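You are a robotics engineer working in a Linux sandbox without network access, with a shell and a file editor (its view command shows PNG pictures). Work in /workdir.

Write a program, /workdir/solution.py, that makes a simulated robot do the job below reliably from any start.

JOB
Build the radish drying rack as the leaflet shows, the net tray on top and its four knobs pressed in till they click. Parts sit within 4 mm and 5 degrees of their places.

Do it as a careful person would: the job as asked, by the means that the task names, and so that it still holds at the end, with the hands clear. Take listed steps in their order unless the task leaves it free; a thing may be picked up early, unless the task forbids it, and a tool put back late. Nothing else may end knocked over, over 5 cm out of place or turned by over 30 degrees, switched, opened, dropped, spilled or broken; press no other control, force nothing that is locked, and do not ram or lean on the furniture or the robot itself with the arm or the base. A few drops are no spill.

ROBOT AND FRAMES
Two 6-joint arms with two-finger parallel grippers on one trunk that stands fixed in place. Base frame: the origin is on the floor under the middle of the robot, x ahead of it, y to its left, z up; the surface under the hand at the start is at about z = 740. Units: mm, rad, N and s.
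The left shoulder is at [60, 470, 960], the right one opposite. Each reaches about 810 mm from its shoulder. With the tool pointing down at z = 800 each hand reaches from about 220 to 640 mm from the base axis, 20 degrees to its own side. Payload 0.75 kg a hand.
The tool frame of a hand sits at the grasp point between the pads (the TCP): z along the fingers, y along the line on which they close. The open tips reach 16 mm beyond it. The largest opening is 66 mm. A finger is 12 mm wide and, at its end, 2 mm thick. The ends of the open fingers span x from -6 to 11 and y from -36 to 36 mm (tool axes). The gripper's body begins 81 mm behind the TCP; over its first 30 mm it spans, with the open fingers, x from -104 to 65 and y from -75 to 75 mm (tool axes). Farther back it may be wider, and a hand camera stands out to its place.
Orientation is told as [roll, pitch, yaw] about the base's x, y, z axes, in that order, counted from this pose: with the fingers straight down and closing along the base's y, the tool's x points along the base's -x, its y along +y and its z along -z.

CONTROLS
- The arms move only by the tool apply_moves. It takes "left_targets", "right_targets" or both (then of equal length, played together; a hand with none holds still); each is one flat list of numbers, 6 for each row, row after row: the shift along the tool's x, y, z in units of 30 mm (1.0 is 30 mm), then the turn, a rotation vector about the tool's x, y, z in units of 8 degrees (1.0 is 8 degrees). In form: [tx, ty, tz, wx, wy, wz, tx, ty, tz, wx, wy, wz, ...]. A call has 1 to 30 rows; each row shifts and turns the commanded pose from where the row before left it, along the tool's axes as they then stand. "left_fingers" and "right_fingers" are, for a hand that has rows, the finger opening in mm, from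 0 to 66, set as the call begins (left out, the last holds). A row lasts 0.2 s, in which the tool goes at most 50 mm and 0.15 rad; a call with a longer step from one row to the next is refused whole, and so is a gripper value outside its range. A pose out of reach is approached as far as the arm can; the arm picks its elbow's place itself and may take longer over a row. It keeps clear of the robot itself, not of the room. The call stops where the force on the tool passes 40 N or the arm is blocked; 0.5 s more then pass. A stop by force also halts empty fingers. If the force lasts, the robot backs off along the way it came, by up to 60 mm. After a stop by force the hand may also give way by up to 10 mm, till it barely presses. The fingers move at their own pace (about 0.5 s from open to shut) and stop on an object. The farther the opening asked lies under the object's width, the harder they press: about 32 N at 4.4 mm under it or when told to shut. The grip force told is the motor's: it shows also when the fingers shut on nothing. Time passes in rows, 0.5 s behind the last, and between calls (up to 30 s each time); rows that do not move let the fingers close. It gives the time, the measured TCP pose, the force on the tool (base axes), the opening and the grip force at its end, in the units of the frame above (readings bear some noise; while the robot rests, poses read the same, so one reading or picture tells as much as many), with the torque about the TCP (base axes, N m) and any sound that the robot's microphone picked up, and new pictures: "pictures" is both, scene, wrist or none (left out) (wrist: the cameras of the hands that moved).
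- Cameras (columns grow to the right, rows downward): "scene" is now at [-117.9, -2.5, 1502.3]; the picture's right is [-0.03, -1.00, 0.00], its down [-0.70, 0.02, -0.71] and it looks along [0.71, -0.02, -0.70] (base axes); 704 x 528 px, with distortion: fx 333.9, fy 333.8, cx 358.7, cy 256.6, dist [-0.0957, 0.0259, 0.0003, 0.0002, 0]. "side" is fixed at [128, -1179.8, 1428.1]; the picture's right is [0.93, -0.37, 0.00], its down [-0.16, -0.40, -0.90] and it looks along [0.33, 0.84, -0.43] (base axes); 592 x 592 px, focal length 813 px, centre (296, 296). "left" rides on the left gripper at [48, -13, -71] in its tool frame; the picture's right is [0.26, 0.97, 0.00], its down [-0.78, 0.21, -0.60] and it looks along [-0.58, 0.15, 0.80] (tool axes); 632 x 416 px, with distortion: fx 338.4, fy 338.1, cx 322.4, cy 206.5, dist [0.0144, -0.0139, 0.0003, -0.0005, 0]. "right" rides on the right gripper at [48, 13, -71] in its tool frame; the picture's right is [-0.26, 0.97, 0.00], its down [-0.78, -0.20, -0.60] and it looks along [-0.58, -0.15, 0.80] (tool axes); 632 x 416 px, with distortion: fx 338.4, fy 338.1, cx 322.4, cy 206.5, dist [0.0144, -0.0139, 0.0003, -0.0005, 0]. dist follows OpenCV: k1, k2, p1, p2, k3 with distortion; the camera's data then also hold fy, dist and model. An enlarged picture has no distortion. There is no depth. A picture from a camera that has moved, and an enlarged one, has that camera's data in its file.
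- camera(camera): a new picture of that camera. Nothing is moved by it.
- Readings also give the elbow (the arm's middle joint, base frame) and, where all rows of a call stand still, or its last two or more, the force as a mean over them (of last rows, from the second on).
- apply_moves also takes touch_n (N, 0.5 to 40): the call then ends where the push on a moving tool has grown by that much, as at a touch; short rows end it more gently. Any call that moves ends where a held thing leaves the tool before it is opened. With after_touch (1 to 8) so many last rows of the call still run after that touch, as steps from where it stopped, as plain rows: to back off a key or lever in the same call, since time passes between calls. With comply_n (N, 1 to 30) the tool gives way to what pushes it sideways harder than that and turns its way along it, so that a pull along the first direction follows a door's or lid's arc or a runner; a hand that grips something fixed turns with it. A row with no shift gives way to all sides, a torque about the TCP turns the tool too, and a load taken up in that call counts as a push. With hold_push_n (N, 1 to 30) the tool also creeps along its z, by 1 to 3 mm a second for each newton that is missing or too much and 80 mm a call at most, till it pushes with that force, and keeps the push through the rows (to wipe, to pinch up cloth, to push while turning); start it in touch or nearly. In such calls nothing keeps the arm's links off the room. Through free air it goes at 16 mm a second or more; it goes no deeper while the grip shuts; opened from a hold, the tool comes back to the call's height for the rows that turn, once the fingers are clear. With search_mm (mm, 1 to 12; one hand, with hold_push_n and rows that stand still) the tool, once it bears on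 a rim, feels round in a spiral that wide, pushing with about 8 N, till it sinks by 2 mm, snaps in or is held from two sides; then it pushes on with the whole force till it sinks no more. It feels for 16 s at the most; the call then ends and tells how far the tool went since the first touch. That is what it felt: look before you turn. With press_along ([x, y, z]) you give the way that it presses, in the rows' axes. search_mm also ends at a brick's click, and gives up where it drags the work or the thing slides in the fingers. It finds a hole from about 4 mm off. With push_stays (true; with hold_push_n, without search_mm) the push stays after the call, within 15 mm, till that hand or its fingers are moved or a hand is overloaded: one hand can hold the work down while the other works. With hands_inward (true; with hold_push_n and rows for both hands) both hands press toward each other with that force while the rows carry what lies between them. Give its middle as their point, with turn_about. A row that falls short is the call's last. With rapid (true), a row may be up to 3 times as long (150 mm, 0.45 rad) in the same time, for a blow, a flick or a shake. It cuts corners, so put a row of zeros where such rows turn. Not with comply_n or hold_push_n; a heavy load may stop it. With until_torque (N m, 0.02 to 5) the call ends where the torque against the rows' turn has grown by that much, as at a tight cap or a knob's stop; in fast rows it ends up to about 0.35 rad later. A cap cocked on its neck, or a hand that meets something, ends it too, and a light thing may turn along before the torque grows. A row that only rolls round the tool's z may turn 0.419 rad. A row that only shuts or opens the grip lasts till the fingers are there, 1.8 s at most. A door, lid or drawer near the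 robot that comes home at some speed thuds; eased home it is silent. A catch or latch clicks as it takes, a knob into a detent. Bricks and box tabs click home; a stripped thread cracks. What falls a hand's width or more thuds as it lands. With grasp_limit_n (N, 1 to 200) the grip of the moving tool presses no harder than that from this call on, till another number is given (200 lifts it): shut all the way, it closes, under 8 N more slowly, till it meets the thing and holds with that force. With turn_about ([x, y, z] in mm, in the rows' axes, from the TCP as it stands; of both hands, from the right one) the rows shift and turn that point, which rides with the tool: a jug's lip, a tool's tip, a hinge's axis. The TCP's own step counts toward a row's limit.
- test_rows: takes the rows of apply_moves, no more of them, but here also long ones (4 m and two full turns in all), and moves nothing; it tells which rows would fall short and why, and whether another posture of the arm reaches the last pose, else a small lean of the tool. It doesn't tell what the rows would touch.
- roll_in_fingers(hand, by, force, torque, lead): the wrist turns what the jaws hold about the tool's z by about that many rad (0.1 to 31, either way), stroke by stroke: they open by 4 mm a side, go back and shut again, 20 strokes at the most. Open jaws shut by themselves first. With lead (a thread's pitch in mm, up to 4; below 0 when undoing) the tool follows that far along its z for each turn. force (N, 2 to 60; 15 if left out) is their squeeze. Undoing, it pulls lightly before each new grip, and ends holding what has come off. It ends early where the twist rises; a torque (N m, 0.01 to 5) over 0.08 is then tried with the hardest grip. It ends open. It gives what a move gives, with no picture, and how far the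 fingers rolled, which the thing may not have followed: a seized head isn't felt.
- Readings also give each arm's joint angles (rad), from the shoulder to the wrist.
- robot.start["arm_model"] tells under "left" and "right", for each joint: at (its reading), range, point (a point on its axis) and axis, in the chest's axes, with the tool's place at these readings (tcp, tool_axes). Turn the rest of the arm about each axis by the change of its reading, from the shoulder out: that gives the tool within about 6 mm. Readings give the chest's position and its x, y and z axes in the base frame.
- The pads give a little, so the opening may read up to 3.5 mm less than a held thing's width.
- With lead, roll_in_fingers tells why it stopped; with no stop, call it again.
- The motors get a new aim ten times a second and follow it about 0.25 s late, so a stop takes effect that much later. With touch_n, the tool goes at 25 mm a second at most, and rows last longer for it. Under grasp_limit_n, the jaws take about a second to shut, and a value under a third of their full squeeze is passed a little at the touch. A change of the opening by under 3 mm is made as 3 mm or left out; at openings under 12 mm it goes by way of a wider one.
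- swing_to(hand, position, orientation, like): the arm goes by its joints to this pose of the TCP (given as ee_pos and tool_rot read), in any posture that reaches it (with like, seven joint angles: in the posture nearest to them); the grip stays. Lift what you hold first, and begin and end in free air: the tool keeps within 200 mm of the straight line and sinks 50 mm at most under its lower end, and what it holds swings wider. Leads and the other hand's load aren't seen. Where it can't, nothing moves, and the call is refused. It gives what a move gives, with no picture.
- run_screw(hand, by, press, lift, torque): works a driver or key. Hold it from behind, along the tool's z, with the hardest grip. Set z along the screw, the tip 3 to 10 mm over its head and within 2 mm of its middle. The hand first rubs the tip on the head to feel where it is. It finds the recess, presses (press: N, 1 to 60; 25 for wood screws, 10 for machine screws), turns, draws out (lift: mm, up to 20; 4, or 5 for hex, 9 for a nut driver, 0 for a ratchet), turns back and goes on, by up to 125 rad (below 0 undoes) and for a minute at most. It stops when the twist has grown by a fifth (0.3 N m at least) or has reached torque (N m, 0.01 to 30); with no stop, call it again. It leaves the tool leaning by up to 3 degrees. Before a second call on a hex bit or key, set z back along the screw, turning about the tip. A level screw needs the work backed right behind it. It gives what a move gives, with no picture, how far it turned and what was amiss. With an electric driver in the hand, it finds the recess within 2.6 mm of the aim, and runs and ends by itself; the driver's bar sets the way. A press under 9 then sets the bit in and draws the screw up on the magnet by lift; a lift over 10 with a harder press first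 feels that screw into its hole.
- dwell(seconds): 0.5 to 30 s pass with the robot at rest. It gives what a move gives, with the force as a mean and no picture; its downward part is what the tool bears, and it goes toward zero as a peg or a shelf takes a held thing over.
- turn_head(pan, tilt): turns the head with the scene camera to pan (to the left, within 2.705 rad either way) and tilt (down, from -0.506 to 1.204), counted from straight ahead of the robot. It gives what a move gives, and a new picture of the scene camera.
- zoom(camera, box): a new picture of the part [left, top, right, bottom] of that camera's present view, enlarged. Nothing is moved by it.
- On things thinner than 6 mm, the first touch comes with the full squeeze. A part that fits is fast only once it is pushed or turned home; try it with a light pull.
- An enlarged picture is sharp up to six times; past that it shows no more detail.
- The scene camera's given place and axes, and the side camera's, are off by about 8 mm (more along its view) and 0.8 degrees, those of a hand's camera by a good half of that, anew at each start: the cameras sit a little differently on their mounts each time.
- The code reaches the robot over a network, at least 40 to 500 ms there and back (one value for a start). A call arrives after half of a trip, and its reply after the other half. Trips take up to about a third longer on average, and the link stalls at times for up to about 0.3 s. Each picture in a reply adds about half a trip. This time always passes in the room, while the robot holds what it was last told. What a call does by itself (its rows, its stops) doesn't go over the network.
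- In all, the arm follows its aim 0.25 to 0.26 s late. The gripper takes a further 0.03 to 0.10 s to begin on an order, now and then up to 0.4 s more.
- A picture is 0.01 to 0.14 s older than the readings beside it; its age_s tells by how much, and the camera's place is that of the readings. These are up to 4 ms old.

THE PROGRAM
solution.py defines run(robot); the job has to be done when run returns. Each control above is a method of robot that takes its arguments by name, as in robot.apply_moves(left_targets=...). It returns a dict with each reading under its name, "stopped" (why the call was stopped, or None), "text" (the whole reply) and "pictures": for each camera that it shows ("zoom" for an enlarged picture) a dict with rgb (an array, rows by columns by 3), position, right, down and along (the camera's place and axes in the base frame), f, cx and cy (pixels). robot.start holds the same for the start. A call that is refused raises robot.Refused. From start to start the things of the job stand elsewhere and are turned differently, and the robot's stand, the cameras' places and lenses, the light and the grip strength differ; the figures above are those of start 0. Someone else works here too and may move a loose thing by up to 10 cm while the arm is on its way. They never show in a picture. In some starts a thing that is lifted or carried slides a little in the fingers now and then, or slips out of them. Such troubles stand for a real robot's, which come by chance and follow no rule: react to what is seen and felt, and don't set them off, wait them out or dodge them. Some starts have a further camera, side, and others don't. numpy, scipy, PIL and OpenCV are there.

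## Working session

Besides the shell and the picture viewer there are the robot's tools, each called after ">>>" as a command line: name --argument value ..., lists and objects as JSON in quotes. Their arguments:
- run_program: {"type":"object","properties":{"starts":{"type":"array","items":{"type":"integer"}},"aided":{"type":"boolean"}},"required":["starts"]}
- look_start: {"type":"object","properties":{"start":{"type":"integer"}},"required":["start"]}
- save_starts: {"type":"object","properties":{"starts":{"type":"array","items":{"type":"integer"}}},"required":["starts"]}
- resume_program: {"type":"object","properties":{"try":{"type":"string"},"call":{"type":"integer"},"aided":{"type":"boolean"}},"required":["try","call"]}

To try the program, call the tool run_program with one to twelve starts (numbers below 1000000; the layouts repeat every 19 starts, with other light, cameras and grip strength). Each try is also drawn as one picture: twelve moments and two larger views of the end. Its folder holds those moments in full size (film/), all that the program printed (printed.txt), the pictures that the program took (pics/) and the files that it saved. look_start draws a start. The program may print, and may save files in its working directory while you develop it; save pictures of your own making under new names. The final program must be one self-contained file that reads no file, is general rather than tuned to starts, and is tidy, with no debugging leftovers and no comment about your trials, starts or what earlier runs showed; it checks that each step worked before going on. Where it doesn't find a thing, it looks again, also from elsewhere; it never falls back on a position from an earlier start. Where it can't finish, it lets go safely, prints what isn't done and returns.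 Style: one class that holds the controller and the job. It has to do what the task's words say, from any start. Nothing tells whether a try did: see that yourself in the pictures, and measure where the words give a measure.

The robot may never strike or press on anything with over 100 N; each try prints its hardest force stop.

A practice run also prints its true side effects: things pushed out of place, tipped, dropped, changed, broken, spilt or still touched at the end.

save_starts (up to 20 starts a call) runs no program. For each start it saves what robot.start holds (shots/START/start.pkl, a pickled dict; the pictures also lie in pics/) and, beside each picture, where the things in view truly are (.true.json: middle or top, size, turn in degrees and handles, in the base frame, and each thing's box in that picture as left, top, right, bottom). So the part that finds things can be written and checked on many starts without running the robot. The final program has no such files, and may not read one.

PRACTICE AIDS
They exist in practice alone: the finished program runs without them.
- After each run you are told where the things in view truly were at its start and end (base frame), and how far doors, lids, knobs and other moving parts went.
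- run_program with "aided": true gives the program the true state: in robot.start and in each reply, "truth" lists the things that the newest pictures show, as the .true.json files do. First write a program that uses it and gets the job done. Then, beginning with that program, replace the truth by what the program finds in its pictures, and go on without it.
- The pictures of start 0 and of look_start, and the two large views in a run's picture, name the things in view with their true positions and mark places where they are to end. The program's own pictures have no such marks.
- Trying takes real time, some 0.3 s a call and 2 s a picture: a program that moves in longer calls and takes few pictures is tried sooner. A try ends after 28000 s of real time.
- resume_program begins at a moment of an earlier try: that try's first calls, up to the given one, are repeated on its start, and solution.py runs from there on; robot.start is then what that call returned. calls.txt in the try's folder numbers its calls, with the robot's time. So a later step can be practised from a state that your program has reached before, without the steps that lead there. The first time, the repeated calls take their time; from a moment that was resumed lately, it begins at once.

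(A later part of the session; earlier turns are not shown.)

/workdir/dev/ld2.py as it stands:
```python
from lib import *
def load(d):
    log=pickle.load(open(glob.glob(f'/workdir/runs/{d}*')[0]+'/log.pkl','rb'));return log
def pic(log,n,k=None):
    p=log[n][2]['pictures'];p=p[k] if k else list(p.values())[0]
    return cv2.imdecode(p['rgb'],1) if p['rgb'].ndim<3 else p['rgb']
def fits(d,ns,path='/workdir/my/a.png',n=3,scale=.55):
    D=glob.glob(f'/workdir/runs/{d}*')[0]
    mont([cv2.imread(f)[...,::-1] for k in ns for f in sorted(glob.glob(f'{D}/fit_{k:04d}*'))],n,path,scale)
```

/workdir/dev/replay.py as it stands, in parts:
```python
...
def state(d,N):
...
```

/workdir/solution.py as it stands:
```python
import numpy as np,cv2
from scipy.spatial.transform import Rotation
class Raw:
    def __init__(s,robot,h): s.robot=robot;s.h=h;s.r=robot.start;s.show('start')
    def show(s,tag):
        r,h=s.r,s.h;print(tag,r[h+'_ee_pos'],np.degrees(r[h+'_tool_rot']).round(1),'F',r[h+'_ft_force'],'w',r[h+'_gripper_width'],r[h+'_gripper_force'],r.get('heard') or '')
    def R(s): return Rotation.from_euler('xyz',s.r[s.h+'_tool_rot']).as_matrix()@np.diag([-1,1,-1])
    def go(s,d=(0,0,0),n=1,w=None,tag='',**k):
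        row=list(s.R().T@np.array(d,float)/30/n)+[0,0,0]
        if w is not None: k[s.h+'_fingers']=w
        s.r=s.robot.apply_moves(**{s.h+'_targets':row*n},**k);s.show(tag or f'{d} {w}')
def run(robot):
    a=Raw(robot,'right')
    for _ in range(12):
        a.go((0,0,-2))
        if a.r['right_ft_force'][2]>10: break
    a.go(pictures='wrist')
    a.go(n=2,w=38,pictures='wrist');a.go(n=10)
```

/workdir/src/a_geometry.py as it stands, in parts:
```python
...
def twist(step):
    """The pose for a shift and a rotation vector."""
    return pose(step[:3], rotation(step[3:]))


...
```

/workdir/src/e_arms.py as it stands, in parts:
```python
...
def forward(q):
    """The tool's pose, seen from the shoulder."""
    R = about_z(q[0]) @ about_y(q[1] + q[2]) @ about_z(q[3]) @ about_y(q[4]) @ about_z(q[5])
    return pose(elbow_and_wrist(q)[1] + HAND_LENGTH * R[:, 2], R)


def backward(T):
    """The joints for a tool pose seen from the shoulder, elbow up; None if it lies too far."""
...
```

View /workdir/my/a.png

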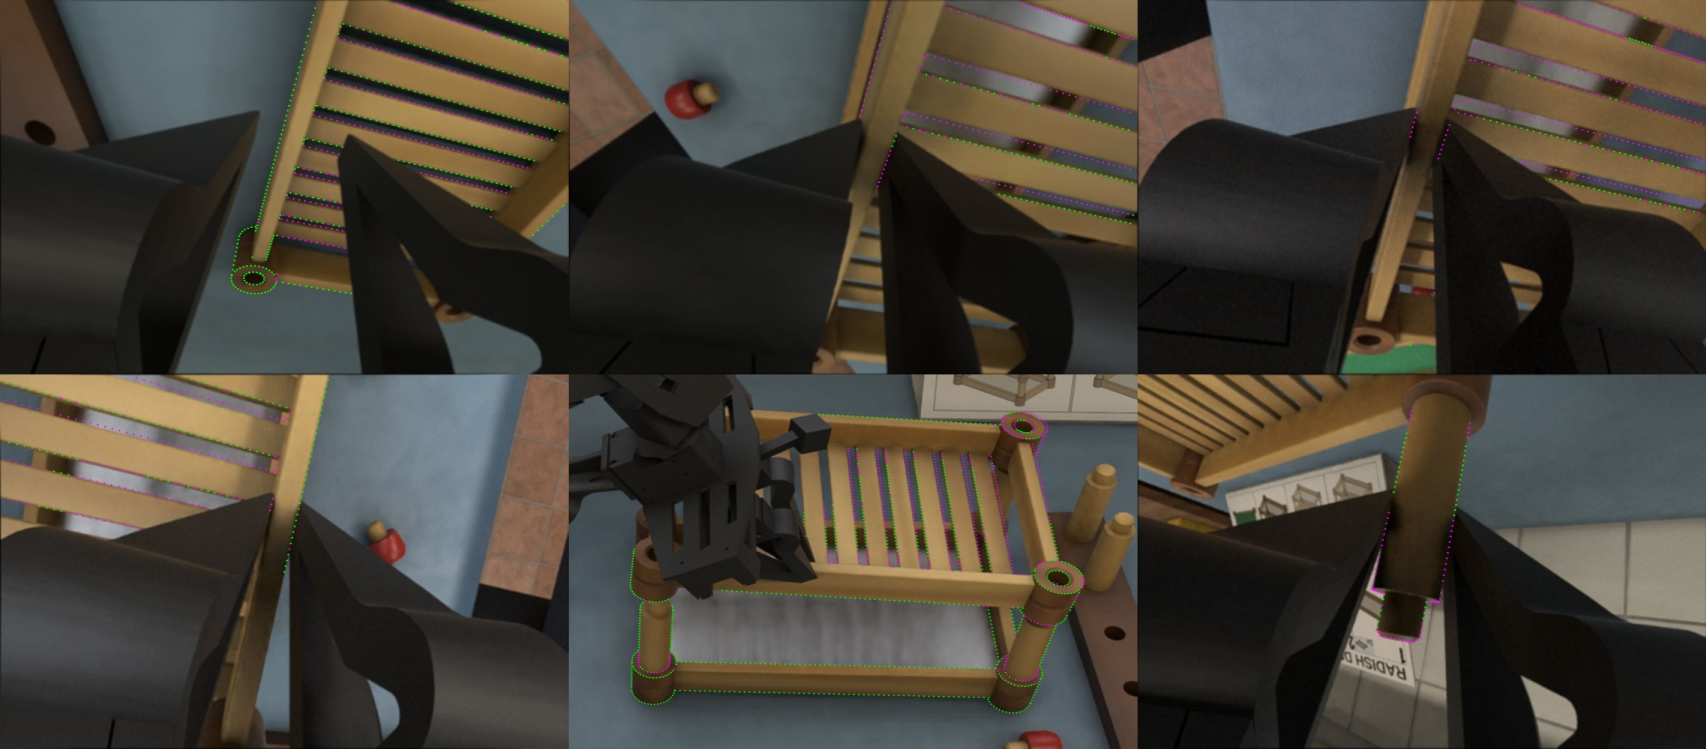

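```bash
cd /workdir/dev && python -c "
from ld2 import *
from replay import *
log=load('026_start46')
for n in range(59,65):
    k,r=log[n][1],log[n][2];rows=np.reshape(k.get('left_targets',[0]*6),(-1,6))
    print(n,len(rows),r['left_ee_pos'],r['left_ft_force'],r['left_torque'],np.array(r['left_joint angles']),r['t'],r['stopped'])
    if n==62: print((rows*[30,30,30,8,8,8]).round(1));print(r['text'][:400])
st=state('026_start46',61);arm=st['arms'][0];print(arm.q,arm.aim)
T=forward(arm.aim)
for row in np.reshape(log[62][1]['left_targets'],(-1,6)):
    T=T@twist(row*np.r_[30,30,30,np.radians([8,8,8])]);print(backward(T),T[:3,3]+arm.shoulder)
"
```

```text
59 2 [457.0, 20.4, 768.8] [1.5, -0.7, 0.3] [-0.1, 0.11, -0.02] [ 0.85  0.99  0.    0.96 -0.01  1.    0.25] 166.0 None
60 3 [456.5, 20.6, 778.1] [-2.3, 2.7, -4.4] [-0.33, 0.18, -0.01] [ 0.85  0.99  0.    0.93 -0.01  1.06  0.26] 167.3 None
61 4 [456.6, 20.2, 786.6] [1.2, -2.1, -6.2] [-0.29, 0.13, -0.01] [ 0.85  0.99  0.    0.9  -0.01  1.1   0.26] 168.7 None
62 20 [439.4, 44.7, 768.9] [-3.9, 4.7, -2.6] [-0.2, 0.06, 0.02] [0.83 0.97 0.   0.99 0.04 1.13 0.04] 170.8 stopped in row 8 (left hand): the arm was blocked; the commanded pose is now the measured one
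[[ -3.6   1.  -14.3  -0.3   0.5  -0.3]
 [ -2.7  -0.6 -19.8   0.1   0.    0.1]
 [  3.8   2.9   2.4   0.3   0.5   1.5]
 [  3.8   1.   -0.7   0.7   0.2   3.2]
 [  5.6   1.1  -1.    1.    0.2   4.4]
 [  7.5   0.8  -1.4   1.2   0.1   5.4]
 [  4.5   0.1  -0.8   0.7  -0.    3.1]
 [  4.6  -0.2  -0.8   0.6  -0.1   3. ]
 [  5.   -0.5  -0.9   0.7  -0.1   3.2]
 [  5.1  -0.8  -0.9   0.6  -0.2   3.2]
 [  5.2  -1.2  -1.    0.6  -0.2   3.1]
 [  5.3  -1.5  -1.    0.6  -0.2   3.1]
 [  5.   -1.7  -0.9   0.5  -0.3   2.9]
 [  5.   -2.   -1.    0.5  -0.3   2.9]
 [  8.9  -4.2  -1.7   0.8  -0.6   5.1]
 [  7.1  -4.1  -1.4   0.5  -0.5   4. ]
 [  4.9  -3.4  -1.    0.3  -0.4   2.8]
 [  2.6  -2.   -0.6   0.2  -0.2   1.5]
 [ 13.3  -2.4  44.5   0.9   1.1  -0.3]
 [  0.    0.    0.    0.    0.    0. ]]
t: 170.8
left_ee_pos: [439.4, 44.7, 768.9]
left_tool_rot: [-0.04, -0.052, -0.77]
left_ft_force: [-3.9, 4.7, -2.6]
left_torque: [-0.2, 0.06, 0.02]
left_gripper_width: 7.9
left_gripper_force: 26.1
left_joint angles: [0.829, 0.969, 0.0, 0.988, 0.042, 1.133, 0.042]
left_elbow: [250.0, 263.0, 1081.2]
right_ee_pos: [330.1, -640.5, 1059.8]
right_tool_rot: [0.014, -0.014, -0.566]
right_ft_force: [0.4, -0.
63 30 [426.8, 56.3, 780.9] [1.3, -1.0, -3.9] [-0.21, 0.27, 0.03] [0.83 0.96 0.   0.95 0.04 1.28 0.04] 172.5 stopped in row 5 (left hand): the arm was blocked; the commanded pose is now the measured one
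64 30 [423.1, 68.1, 809.5] [-2.3, 1.0, -4.5] [-0.13, 0.22, -0.04] [0.82 0.96 0.   0.87 0.05 1.46 0.03] 174.5 stopped in row 6 (left hand): the arm was blocked; the commanded pose is now the measured one
[-0.8  1.   0.9  0.   1.1 -0.3] [-0.9  0.9  0.9  0.   1.1 -0.3]
[-0.9  0.9  0.9  0.   1.1 -0.3] [459.3  15.1 822.9]
[-0.9  0.9  0.9  0.   1.2 -0.3] [458.6  15.7 842.9]
[-0.8  0.9  0.9  0.   1.2 -0.2] [457.5  19.8 839.8]
[-0.8  0.9  0.9 -0.   1.2 -0.2] [455.   22.9 839.8]
[-0.8  0.9  1.  -0.   1.1 -0.1] [451.3  27.4 839.8]
[-0.8  0.8  1.  -0.1  1.1  0.1] [446.4  33.3 839.8]
[-0.8  0.8  1.1 -0.1  1.1  0.1] [443.6  36.8 839.8]
[-0.8  0.8  1.1 -0.1  1.1  0.2] [440.6  40.4 839.8]
[-0.8  0.8  1.1 -0.1  1.1  0.3] [437.3  44.4 839.8]
[-0.8  0.7  1.2 -0.1  1.   0.3] [433.9  48.5 839.8]
[-0.8  0.7  1.2 -0.1  1.   0.4] [430.5  52.6 839.8]
[-0.8  0.7  1.3 -0.1  1.   0.5] [426.9  56.9 839.8]
[-0.8  0.7  1.3 -0.2  1.   0.5] [423.5  61.1 839.8]
[-0.8  0.7  1.3 -0.2  1.   0.6] [419.9  65.3 839.8]
[-0.8  0.6  1.4 -0.2  1.   0.7] [413.5  73.  839.7]
[-0.8  0.6  1.4 -0.2  0.9  0.8] [408.2  79.4 839.6]
[-0.8  0.6  1.5 -0.2  0.9  0.9] [404.3  84.1 839.5]
[-0.8  0.6  1.5 -0.2  0.9  0.9] [402.3  86.6 839.4]
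[-0.8  0.7  1.5 -0.3  0.8  0.9] [399.1  88.1 793. ]
[-0.8  0.7  1.5 -0.3  0.8  0.9] [399.1  88.1 793. ]
```

```bash
cd /workdir && ls && ls src dev my runs | head -120 && wc -l src/*.py
```

```text
all.txt
build.py
dev
my
pics
runs
shots
solution.py
src
start0
dev:
base.py
c1.py
c2.py
dbg.py
e1.py
e2.py
e3.py
e4.py
e5.py
hist.py
j1.py
j2.py
j3.py
j4.py
ld.py
ld2.py
lib.py
raw.py
rawlib.py
replay.py
res.py
snap.py
sub.py
t1.py
t2.py
t3.py
t4.py
t5.py
t6.py
t7.py
t8.py
vis.py
w.py
x1.py

my:
a.png
b.png
c.png
col.py
err2.pkl
g.png
k1.py
kfit.py
m.png
mont0.png
mont1.png
mount2.pkl
p1.py
p2.py
p3.py
p4.py
plan_0.png
plan_1.png
plan_10.png
plan_11.png
plan_12.png
plan_13.png
plan_14.png
plan_15.png
plan_16.png
plan_17.png
plan_18.png
plan_2.png
plan_3.png
plan_4.png
plan_5.png
plan_6.png
plan_7.png
plan_8.png
plan_9.png
r1.py
r1a.txt
r1b.txt
s1.py
s2.py
state_010_start2_137.pkl
state_016_start2_25.pkl
sv_021_start1.jpg
sv_021_start3.jpg
t1.py
t2.py
tmp
v1.py
views2.pkl

runs:
002_start0
003_start0
004_start2
005_start2
006_start2
007_start2
008_start2
009_start2
010_start2
011_start2
012_start2
013_start2
014_start2
015_start10
016_start2
017_start2
018_start2
019_start2
020_start2
021_start1
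021_start3
022_start19
022_start20
022_start21
022_start22
022_start23
022_start24
022_start25
022_start26
022_start27
022_start28
023_start29
   19 src/0_head.py
  105 src/a_geometry.py
  125 src/b_shapes.py
  240 src/c_vision.py
  107 src/d_parts.py
  186 src/dd_search.py
  147 src/e_arms.py
   80 src/f_room.py
  149 src/g_plans.py
  611 src/h_job.py
 1769 total
```

```bash
cd /workdir && cat src/0_head.py src/a_geometry.py src/b_shapes.py src/c_vision.py
```

```text
"""Builds the radish drying rack: drip tray, posts, slatted tray, posts, net tray, knobs.

The parts are found by fitting their shapes to the edges in the pictures. Lengths are in mm,
angles in rad unless a name or a note says degrees.
"""

import contextlib
import itertools
from types import SimpleNamespace

import cv2
import numpy as np
from scipy.optimize import least_squares
from scipy.spatial import ConvexHull, KDTree
from scipy.spatial.transform import Rotation

TABLE_Z = 740.0


# ---------------------------------------------------------------- poses

UP = np.array([0.0, 0.0, 1.0])
TOOL_DOWN = np.diag([-1.0, 1.0, -1.0])


def pose(place=(0, 0, 0), turn=None):
    """A 4 x 4 pose from a place and a rotation matrix."""
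    T = np.eye(4)
    T[:3, 3] = place
    if turn is not None:
        T[:3, :3] = turn
    return T


def inverse(T):
    return pose(-T[:3, :3].T @ T[:3, 3], T[:3, :3].T)


def carry(T, points):
    """Points of the frame T, told in the frame that T is told in."""
    return np.asarray(points, float) @ T[:3, :3].T + T[:3, 3]


def rotation(vector):
    return cv2.Rodrigues(np.asarray(vector, float))[0]


def rotation_vector(R):
    return Rotation.from_matrix(R).as_rotvec()


def about_z(angle):
    c, s = np.cos(angle), np.sin(angle)
    return np.array([[c, -s, 0], [s, c, 0], [0, 0, 1]])


def about_y(angle):
    c, s = np.cos(angle), np.sin(angle)
    return np.array([[c, 0, s], [0, 1, 0], [-s, 0, c]])


def twist(step):
    """The pose for a shift and a rotation vector."""
    return pose(step[:3], rotation(step[3:]))


def untwist(T):
    return np.r_[T[:3, 3], rotation_vector(T[:3, :3])]


def shifted(T, by):
    return pose(T[:3, 3] + by, T[:3, :3])


def unit(v):
    return v / np.maximum(np.linalg.norm(v, axis=-1, keepdims=True), 1e-9)


def wrap(angle):
    return (angle + np.pi) % (2 * np.pi) - np.pi


def bearing(v):
    return np.arctan2(v[1], v[0])


def angle_between(a, b):
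    """In degrees."""
    return np.degrees(np.arccos(np.clip(unit(a) @ unit(b), -1, 1)))


def spread(shift, turn):
    """Six standard deviations from millimetres and degrees (one number or three each)."""
    return np.r_[np.ones(3) * shift, np.radians(np.ones(3) * turn)] + 1e-6


def frame(T, parent=None, shape=None, **more):
    """A node of the scene, equal only to itself: a pose in its parent's frame, and perhaps a shape."""
    return SimpleNamespace(identity=object(), T=T, parent=parent, shape=shape, **more)


def world(node):
    return node.T if node.parent is None else world(node.parent) @ node.T


def lineage(node):
    return [] if node is None else [node] + lineage(node.parent)


def family(nodes, elder):
    """Of these nodes, the elder and all that it bears."""
    return [node for node in nodes if elder in lineage(node)]


def place_of(node):
    return world(node)[:3, 3]


def attach(node, parent):
    """Hangs a node on another parent without moving it."""
    T = world(node)
    node.parent, node.T = parent, T if parent is None else inverse(world(parent)) @ T


# ---------------------------------------------------------------- shapes

TABLE, BAMBOO, BROWN, BOARD, HOLE, METAL, NET, RED, DARK = range(9)
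COLOURS = np.array([(95, 118, 135), (175, 140, 85), (135, 90, 60), (88, 60, 48), (42, 24, 14),
                    (160, 160, 158), (55, 115, 70), (155, 40, 35), (36, 36, 36)], float)


def lathe(profile, x=0.0, y=0.0):
    """Bands of a turned solid; the profile's (radius, z, material) run upward along its outside."""
    return [(x, y, r0, z0, r1, z1, m) for (r0, z0, m), (r1, z1, _) in zip(profile, profile[1:])]


def hull(corners, material):
    """A convex solid: its face planes, its edges and its material."""
    corners = np.array(corners, float)
    solid = ConvexHull(corners)
    planes, edges = solid.equations, []
    for face, neighbours in enumerate(solid.neighbors):
        for k, other in enumerate(neighbours):
            if other > face and planes[face, :3] @ planes[other, :3] < 0.99:
                edges.append(corners[np.delete(solid.simplices[face], k)])
    return np.unique(planes.round(6), axis=0), np.array(edges), material


def block(xs, ys, zs, material):
    return hull(list(itertools.product(xs, ys, zs)), material)


def shape(bands=(), hulls=(), hidden=()):
    """A shape of turned bands and convex solids; the hidden solids cover but give no edges."""
    bands = np.array(bands, float).reshape(-1, 7)
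    rings = np.unique(np.r_[bands[:, :4], bands[:, [0, 1, 4, 5]]], axis=0)
    rings = rings[rings[:, 2] > 0]
    solids = list(hulls) + list(hidden)
    rim = np.c_[rings[:, 2], rings[:, 2], 0 * rings[:, 2]]
    extent = np.concatenate([rings[:, [0, 1, 3]] - rim, rings[:, [0, 1, 3]] + rim]
                            + [edges.reshape(-1, 3) for _, edges, _ in solids])
    lines = np.concatenate([np.zeros((0, 2, 3))] + [edges for _, edges, _ in hulls])
    return SimpleNamespace(bands=bands, rings=rings, lines=lines, solids=solids,
                           low=extent.min(0), high=extent.max(0))


def cast_shape(form, origin, rays):
    """Distance, material and normal where unit rays from origin first meet a shape."""
    count = len(rays)
    reach, material, normal = np.full(count, np.inf), np.zeros(count, int), np.zeros((count, 3))
    every = np.arange(count)

    def take(t, m, n):
        nearer = t < reach
        reach[nearer], material[nearer], normal[nearer] = t[nearer], m[nearer], n[nearer]

    if len(form.bands):
        x, y, r0, z0, r1, z1, kind = form.bands.T
        ox, oy, oz = origin[0] - x, origin[1] - y, origin[2] - z0
        dx, dy, dz = rays[:, :1], rays[:, 1:2], rays[:, 2:]
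        flat = z0 == z1
        slope = (r1 - r0) / np.where(flat, 1, z1 - z0)
        radius = r0 + slope * oz
        a = dx * dx + dy * dy - (slope * dz) ** 2
        b = ox * dx + oy * dy - radius * slope * dz
        root = np.sqrt(b * b - a * (ox * ox + oy * oy - radius ** 2))
        t = np.where(flat, -oz / dz, (-b - np.sign(z1 - z0) * root) / a)
        px, py = ox + t * dx, oy + t * dy
        r = np.hypot(px, py)
        share = np.where(flat, (r - r0) / (r1 - r0), (oz + t * dz) / (z1 - z0))
        t = np.where((t > 0) & (share >= 0) & (share <= 1), t, np.inf)
        k = t.argmin(1)
        out = (z1 - z0)[k] / r[every, k]
        take(t[every, k], kind[k].astype(int),
             unit(np.c_[px[every, k] * out, py[every, k] * out, (r0 - r1)[k]]))
    for planes, _, kind in form.solids:
        rate = rays @ planes[:, :3].T
        t = -(planes[:, :3] @ origin + planes[:, 3]) / rate
        entries = np.where(rate < 0, t, -np.inf)
        k = entries.argmax(1)
        entry = entries[every, k]
        hit = (entry > 0) & (entry < np.where(rate > 0, t, np.inf).min(1))
        take(np.where(hit, entry, np.inf), np.full(count, kind), planes[k, :3])
    return reach, material, normal


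def cast(things, origin, rays):
    """As cast_shape for a whole scene on the table; also tells which thing is met (-1: none)."""
    with np.errstate(all="ignore"):
        reach = np.where(rays[:, 2] < 0, (TABLE_Z - 3 - origin[2]) / rays[:, 2], 1e6)
        material, normal = np.full(len(rays), TABLE), np.tile(UP, (len(rays), 1))
        owner = np.full(len(rays), -1)
        for number, thing in enumerate(things):
            T, form = world(thing), thing.shape
            start, local = carry(inverse(T), origin), rays @ T[:3, :3]
            a, b = (form.low - 0.1 - start) / local, (form.high + 0.1 - start) / local
            near = np.flatnonzero(np.maximum(np.minimum(a, b).max(1), 0) < np.maximum(a, b).min(1))
            if len(near):
                t, m, n = cast_shape(form, start, local[near])
                nearer = t < np.where(owner[near] < 0, np.inf, reach[near])
                k = near[nearer]
                reach[k], material[k], owner[k] = t[nearer], m[nearer], number
                normal[k] = n[nearer] @ T[:3, :3].T
    return reach, material, normal, owner


def outline(form, eye, pitch):
    """Points and tangents along a shape's edges and silhouettes, pitch radians apart for the eye."""
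    x, y, r0, z0, r1, z1, _ = form.bands[form.bands[:, 3] < form.bands[:, 5]].T
    ex, ey = eye[0] - x, eye[1] - y
    cosine = (r0 + (r1 - r0) / (z1 - z0) * (eye[2] - z0)) / np.maximum(np.hypot(ex, ey), 1e-6)
    lines = [form.lines]
    for side in (1, -1):
        phi = np.arctan2(ey, ex) + side * np.arccos(np.clip(cosine, -1, 1))
        ends = [np.c_[x + r * np.cos(phi), y + r * np.sin(phi), z] for r, z in ((r0, z0), (r1, z1))]
        lines.append(np.stack(ends, 1)[np.abs(cosine) < 1])
    points, tangents = [np.zeros((0, 3))], [np.zeros((0, 3))]
    for a, b in np.concatenate(lines):
        count = int(round(np.linalg.norm(b - a) / (pitch * np.linalg.norm((a + b) / 2 - eye))))
        points.append(a + np.outer((np.arange(count) + 0.5) / max(count, 1), b - a))
        tangents.append(np.tile(unit(b - a), (count, 1)))
    for x, y, r, z in form.rings:
        count = max(6, int(3 * np.pi * r / (pitch * np.linalg.norm(eye - (x, y, z)))))
        phi = (np.arange(count) + 0.3) * 2 * np.pi / count
        points.append(np.c_[x + r * np.cos(phi), y + r * np.sin(phi), np.full(count, z)])
        tangents.append(np.c_[-np.sin(phi), np.cos(phi), np.zeros(count)])
    return np.concatenate(points), np.concatenate(tangents)


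# ---------------------------------------------------------------- pictures

TINT = np.array([[1 / 6, 1 / 6, 1 / 6], [1, -1, 0], [0, 1, -1]], np.float32)


def tint(rgb):
    """Log brightness and two log colour ratios: steps in these hardly depend on the light."""
    return np.log(np.asarray(rgb, np.float32) + 8) @ TINT.T


def make_view(picture, camera):
    """A picture without distortion, with its lens, taken from the node camera."""
    f, cx, cy = picture["f"], picture["cx"] - 0.5, picture["cy"] - 0.5
    rgb = np.ascontiguousarray(picture["rgb"])
    lens = np.array([[f, 0, cx], [0, f, cy], [0, 0, 1]])
    if picture.get("dist") is not None:
        raw = np.array([[f, 0, cx], [0, picture.get("fy", f), cy], [0, 0, 1]])
        rgb = cv2.undistort(rgb, raw, np.asarray(picture["dist"], float), None, lens)
    rgb = cv2.GaussianBlur(rgb.astype(np.float32), (0, 0), 0.6)
    return SimpleNamespace(rgb=rgb, f=f, centre=np.array([cx, cy]), camera=camera,
                           size=np.array(rgb.shape[1::-1]))


def stitch(tiles):
    """One picture from enlarged pictures of the same camera."""
    f = max(tile["f"] for tile in tiles)
    spans = [(np.array([(0, 0), tile["rgb"].shape[1::-1]]) - (tile["cx"], tile["cy"])) * f / tile["f"] for tile in tiles]
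    low, high = np.min(spans, (0, 1)), np.max(spans, (0, 1))
    size = (high - low).astype(int)
    rgb = np.zeros((size[1], size[0], 3), np.uint8)
    for tile, (corner, _) in zip(tiles, spans):
        scale = f / tile["f"]
        warp = np.c_[scale * np.eye(2), corner - low + (scale - 1) / 2]
        cv2.warpAffine(np.ascontiguousarray(tile["rgb"]), warp, tuple(size), rgb, borderMode=cv2.BORDER_TRANSPARENT)
    return {"rgb": rgb, "f": f, "cx": -low[0], "cy": -low[1]}


def camera_pose(picture):
    axes = np.column_stack([picture["right"], picture["down"], picture["along"]])
    return pose(picture["position"], Rotation.from_matrix(axes).as_matrix())


def project(view, points):
    """Pixels of points in the base frame; what lies behind the camera falls far outside."""
    local = carry(inverse(world(view.camera)), points)
    pixels = view.centre + view.f * local[..., :2] / np.maximum(local[..., 2:], 1e-3)
    return np.where(local[..., 2:] > 5, pixels, -1e4)


def sight_rays(view, pixels):
    local = np.c_[(pixels - view.centre) / view.f, np.ones(len(pixels))]
    return unit(local @ world(view.camera)[:3, :3].T)


def inside(view, pixels, margin=3):
    return np.all((pixels > margin) & (pixels < view.size - 1 - margin), axis=-1)


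def sample(image, pixels):
    """Values of an image at a two-dimensional array of pixels."""
    return cv2.remap(image, pixels.astype(np.float32), None, cv2.INTER_LINEAR,
                     borderMode=cv2.BORDER_REPLICATE)


def visible_edges(view, things, wanted, pitch=6):
    """For each wanted thing, the edge points that should show in a view and the step across each."""
    eye = place_of(view.camera)
    found = []
    for thing in wanted:
        T = world(thing)
        points, tangents = outline(thing.shape, carry(inverse(T), eye), pitch / view.f)
        pixels = project(view, carry(T, points))
        keep = inside(view, pixels)
        if keep.any():
            along = unit(project(view, carry(T, (points + 0.1 * tangents)[keep])) - pixels[keep])
            found.append((thing, points[keep], pixels[keep], along[:, ::-1] * (1, -1),
                          np.linalg.norm(carry(T, points[keep]) - eye, axis=1)))
    if not found:
        return []
    pixels, across, distance = (np.concatenate([f[k] for f in found]) for k in (2, 3, 4))
    clear = cast(things, eye, sight_rays(view, pixels))[0] > distance - 1.0
    sides = np.concatenate([pixels[clear] + k * across[clear] for k in (-1.6, 1.6, -0.4, 0.4)])
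    _, material, normal, _ = cast(things, eye, sight_rays(view, sides))
    looks = tint(COLOURS[material] * (0.62 + 0.38 * normal[:, 2:].clip(0, 1))).reshape(4, -1, 3)
    steps = np.zeros((len(pixels), 3), np.float32)
    step = looks[1] - looks[0]
    alone = np.linalg.norm(looks[3] - looks[2] - step, axis=1) < 0.1 + 0.25 * np.linalg.norm(step, axis=1)
    plain = (material.reshape(4, -1)[0] == BAMBOO) & (material.reshape(4, -1)[1] == BAMBOO)
    steps[clear] = step * (alone & ~plain)[:, None]
    groups, first = [], 0
    for thing, points, _, normals, _ in found:
        step = steps[first:first + len(points)]
        first += len(points)
        keep = np.linalg.norm(step, axis=1) > 0.16
        if keep.any():
            groups.append(SimpleNamespace(view=view, thing=thing, points=points[keep],
                                          across=normals[keep], step=step[keep]))
    return groups


def edge_pixels(group):
    return project(group.view, carry(world(group.thing), group.points))


def find_edges(group, reach):
    """Looks across each edge for its step, up to reach pixels off; sets where, and how surely."""
    pixels, count = edge_pixels(group), len(group.points)
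    offsets = np.arange(-reach - 3, reach + 4)
    along = group.across[:, None, ::-1] * (1, -1)
    line = pixels[:, None] + offsets[:, None] * group.across[:, None]
    profile = sum(sample(group.view.rgb, line + k * along) for k in (-1.5, 0, 1.5)) / 3
    looks, size = tint(profile), np.linalg.norm(group.step, axis=1)[:, None]
    change = (looks[:, 4:] + looks[:, 3:-1] - looks[:, 1:-3] - looks[:, :-4]) / 2
    match = np.einsum("nsc,nc->ns", change, group.step) / size
    score = match * (match / np.maximum(np.linalg.norm(change, axis=2), 1e-6)).clip(0) ** 2 / size
    peak = (score[:, 1:-1] >= score[:, :-2]) & (score[:, 1:-1] >= score[:, 2:])
    score = np.minimum(score[:, 1:-1] * peak, 0.7) / 0.7
    best = (score * (1 - 0.5 * np.abs(offsets[3:-3]) / (reach + 1))).argmax(1)
    every = np.arange(count)
    window = profile[every[:, None], best[:, None] + np.arange(7)]
    slope = np.einsum("nsc,nc->ns", np.diff(window, axis=1), window[:, 5] - window[:, 1])
    slope = (slope - 0.3 * slope[:, 1:5].max(1, keepdims=True)).clip(0) * (0, 1, 1, 1, 1, 0)
    offset = offsets[best + 3] + slope @ (np.arange(6) - 2.5) / np.maximum(slope.sum(1), 1e-6)
    group.found = pixels + offset[:, None] * group.across
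    group.weight = np.where(score[every, best] > 0.25, score[every, best], 0) * inside(group.view, group.found)


def edge_motion(group, nodes):
    """How the edge pixels move with a small twist of each node: points x 2 x 6 per node."""
    camera = world(group.view.camera)
    points = carry(world(group.thing), group.points)
    x, y, z = carry(inverse(camera), points).T
    lens = np.stack([np.c_[1 / z, 0 * z, -x / z ** 2], np.c_[0 * z, 1 / z, -y / z ** 2]], 1)
    lens = group.view.f * lens @ camera[:3, :3].T
    motion = np.zeros((len(points), 2, 6 * len(nodes)))
    for k, node in enumerate(nodes):
        sign = (node in lineage(group.thing)) - (node in lineage(group.view.camera))
        if sign:
            T = world(node)
            shift = sign * lens @ T[:3, :3]
            motion[:, :, 6 * k:6 * k + 3] = shift
            motion[:, :, 6 * k + 3:6 * k + 6] = np.cross(carry(inverse(T), points)[:, None], shift)
    return motion


def edge_gaps(group):
    return np.einsum("nc,nc->n", group.found - edge_pixels(group), group.across)


def likely_steps(groups, nodes, sigma, count=3):
    """Searches the nodes' doubt for the twists that lay the most edges on steps in the pictures."""
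    skip = max(1, sum(len(g.points) for g in groups) // 250)
    motion = np.concatenate([edge_motion(g, nodes)[::skip] for g in groups]) * sigma
    _, strength, ways = np.linalg.svd(motion.reshape(-1, len(sigma)), full_matrices=False)
    strength = strength[:3] / np.sqrt(len(motion))
    if strength[0] < 2:
        return [np.zeros(len(sigma))]
    cell = max(2.5, (np.prod(np.maximum(5 * strength, 2.5)) / 6000) ** (1 / 3))
    axes = [np.arange(-int(2.6 * s / cell), int(2.6 * s / cell) + 1) * cell / max(s, 1e-6) for s in strength]
    grid = np.array(list(itertools.product(*axes)))
    grid = grid[np.linalg.norm(grid, axis=1) < 3.0]
    shifts = np.einsum("nck,gk->ngc", motion @ ways[:3].T, grid)
    score, first, blurred = np.zeros(len(grid)), 0, {}
    for g in groups:
        if id(g.view) not in blurred:
            blurred[id(g.view)] = tint(cv2.GaussianBlur(g.view.rgb, (0, 0), cell / 2.5))
        pixels, step, across = edge_pixels(g)[::skip], g.step[::skip], g.across[::skip, None]
        at = pixels[:, None] + shifts[first:first + len(pixels)]
        first += len(pixels)
        change = (sample(blurred[id(g.view)], at + cell * across)
                  - sample(blurred[id(g.view)], at - cell * across))
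        size = np.linalg.norm(step, axis=1)[:, None]
        match = np.einsum("ngc,nc->ng", change, step) / size
        score += ((match / np.maximum(0.6 * size, np.linalg.norm(change, axis=2))).clip(0) ** 2).sum(0)
    score *= 1 - 0.02 * (grid ** 2).sum(1)
    steps = []
    while len(steps) < count and score.max() > 0:
        best = score.argmax()
        steps.append(grid[best] @ ways[:3] * sigma)
        apart = np.linalg.norm((grid - grid[best]) * strength, axis=1) > 3 * cell
        score = score * apart * (score > 0.75 * score[best])
    return steps or [np.zeros(len(sigma))]


def refine(groups, nodes, priors, sigma, reaches):
    """Draws the nodes' poses onto the edges found, with ever shorter reach."""
    information = np.eye(len(sigma))
    for reach in reaches:
        for group in groups:
            find_edges(group, reach)
        slopes = np.concatenate([np.einsum("nck,nc->nk", edge_motion(g, nodes), g.across) for g in groups])
        slopes *= sigma
        sure = np.concatenate([g.weight for g in groups])
        gaps = np.concatenate([edge_gaps(g) for g in groups])
        off = np.concatenate([untwist(inverse(prior) @ n.T) for n, prior in zip(nodes, priors)]) / sigma
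        step = np.zeros(len(sigma))
        for scale in (0.6, 0.4, 0.3, 0.3):
            weight = sure / (1 + ((gaps - slopes @ step) / (scale * reach)) ** 2) ** 2 / (1 + reach / 2) ** 2
            information = slopes.T @ (weight[:, None] * slopes) + np.eye(len(sigma))
            step = np.linalg.solve(information, slopes.T @ (weight * gaps) - off)
        for k, node in enumerate(nodes):
            node.T = node.T @ twist((step * sigma)[6 * k:6 * k + 6])
    return np.sqrt(np.diag(np.linalg.inv(information))) * sigma


def agreement(groups, things=None):
    """The share of these things' (or all) edge points that lie on edges found, and their number."""
    good = [(g.weight > 0) & (np.abs(edge_gaps(g)) < 1.3) for g in groups if things is None or g.thing in things]
    good = np.concatenate(good + [np.zeros(0, bool)])
    return (good.mean() if len(good) else 0.0), len(good)


def fit(views, things, free, wanted=None, search=True):
    """Moves the free nodes, pairs of node and spread, till the wanted things lie on the pictures.

    Gives the edges with what was found for them, and the doubt that is left for each node.
    """
    nodes, sigma = [node for node, _ in free], np.concatenate([s for _, s in free])
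    priors = [node.T for node in nodes]

    def edges(pitch):
        return [g for v in views for g in visible_edges(v, things, things if wanted is None else wanted, pitch)]

    groups = edges(10)
    if not groups:
        return [], sigma.reshape(-1, 6)
    results = []
    for step in likely_steps(groups, nodes, sigma) if search else [0 * sigma]:
        for k, node in enumerate(nodes):
            node.T = priors[k] @ twist(step[6 * k:6 * k + 6])
        refine(groups, nodes, priors, sigma, (10, 7, 4, 3))
        results.append((agreement(groups)[0], [node.T for node in nodes]))
    for node, T in zip(nodes, max(results, key=lambda result: result[0])[1]):
        node.T = T
    groups = edges(6)
    if not groups:
        return [], sigma.reshape(-1, 6)
    return groups, refine(groups, nodes, priors, sigma, (5, 3, 2, 2)).reshape(-1, 6)
```

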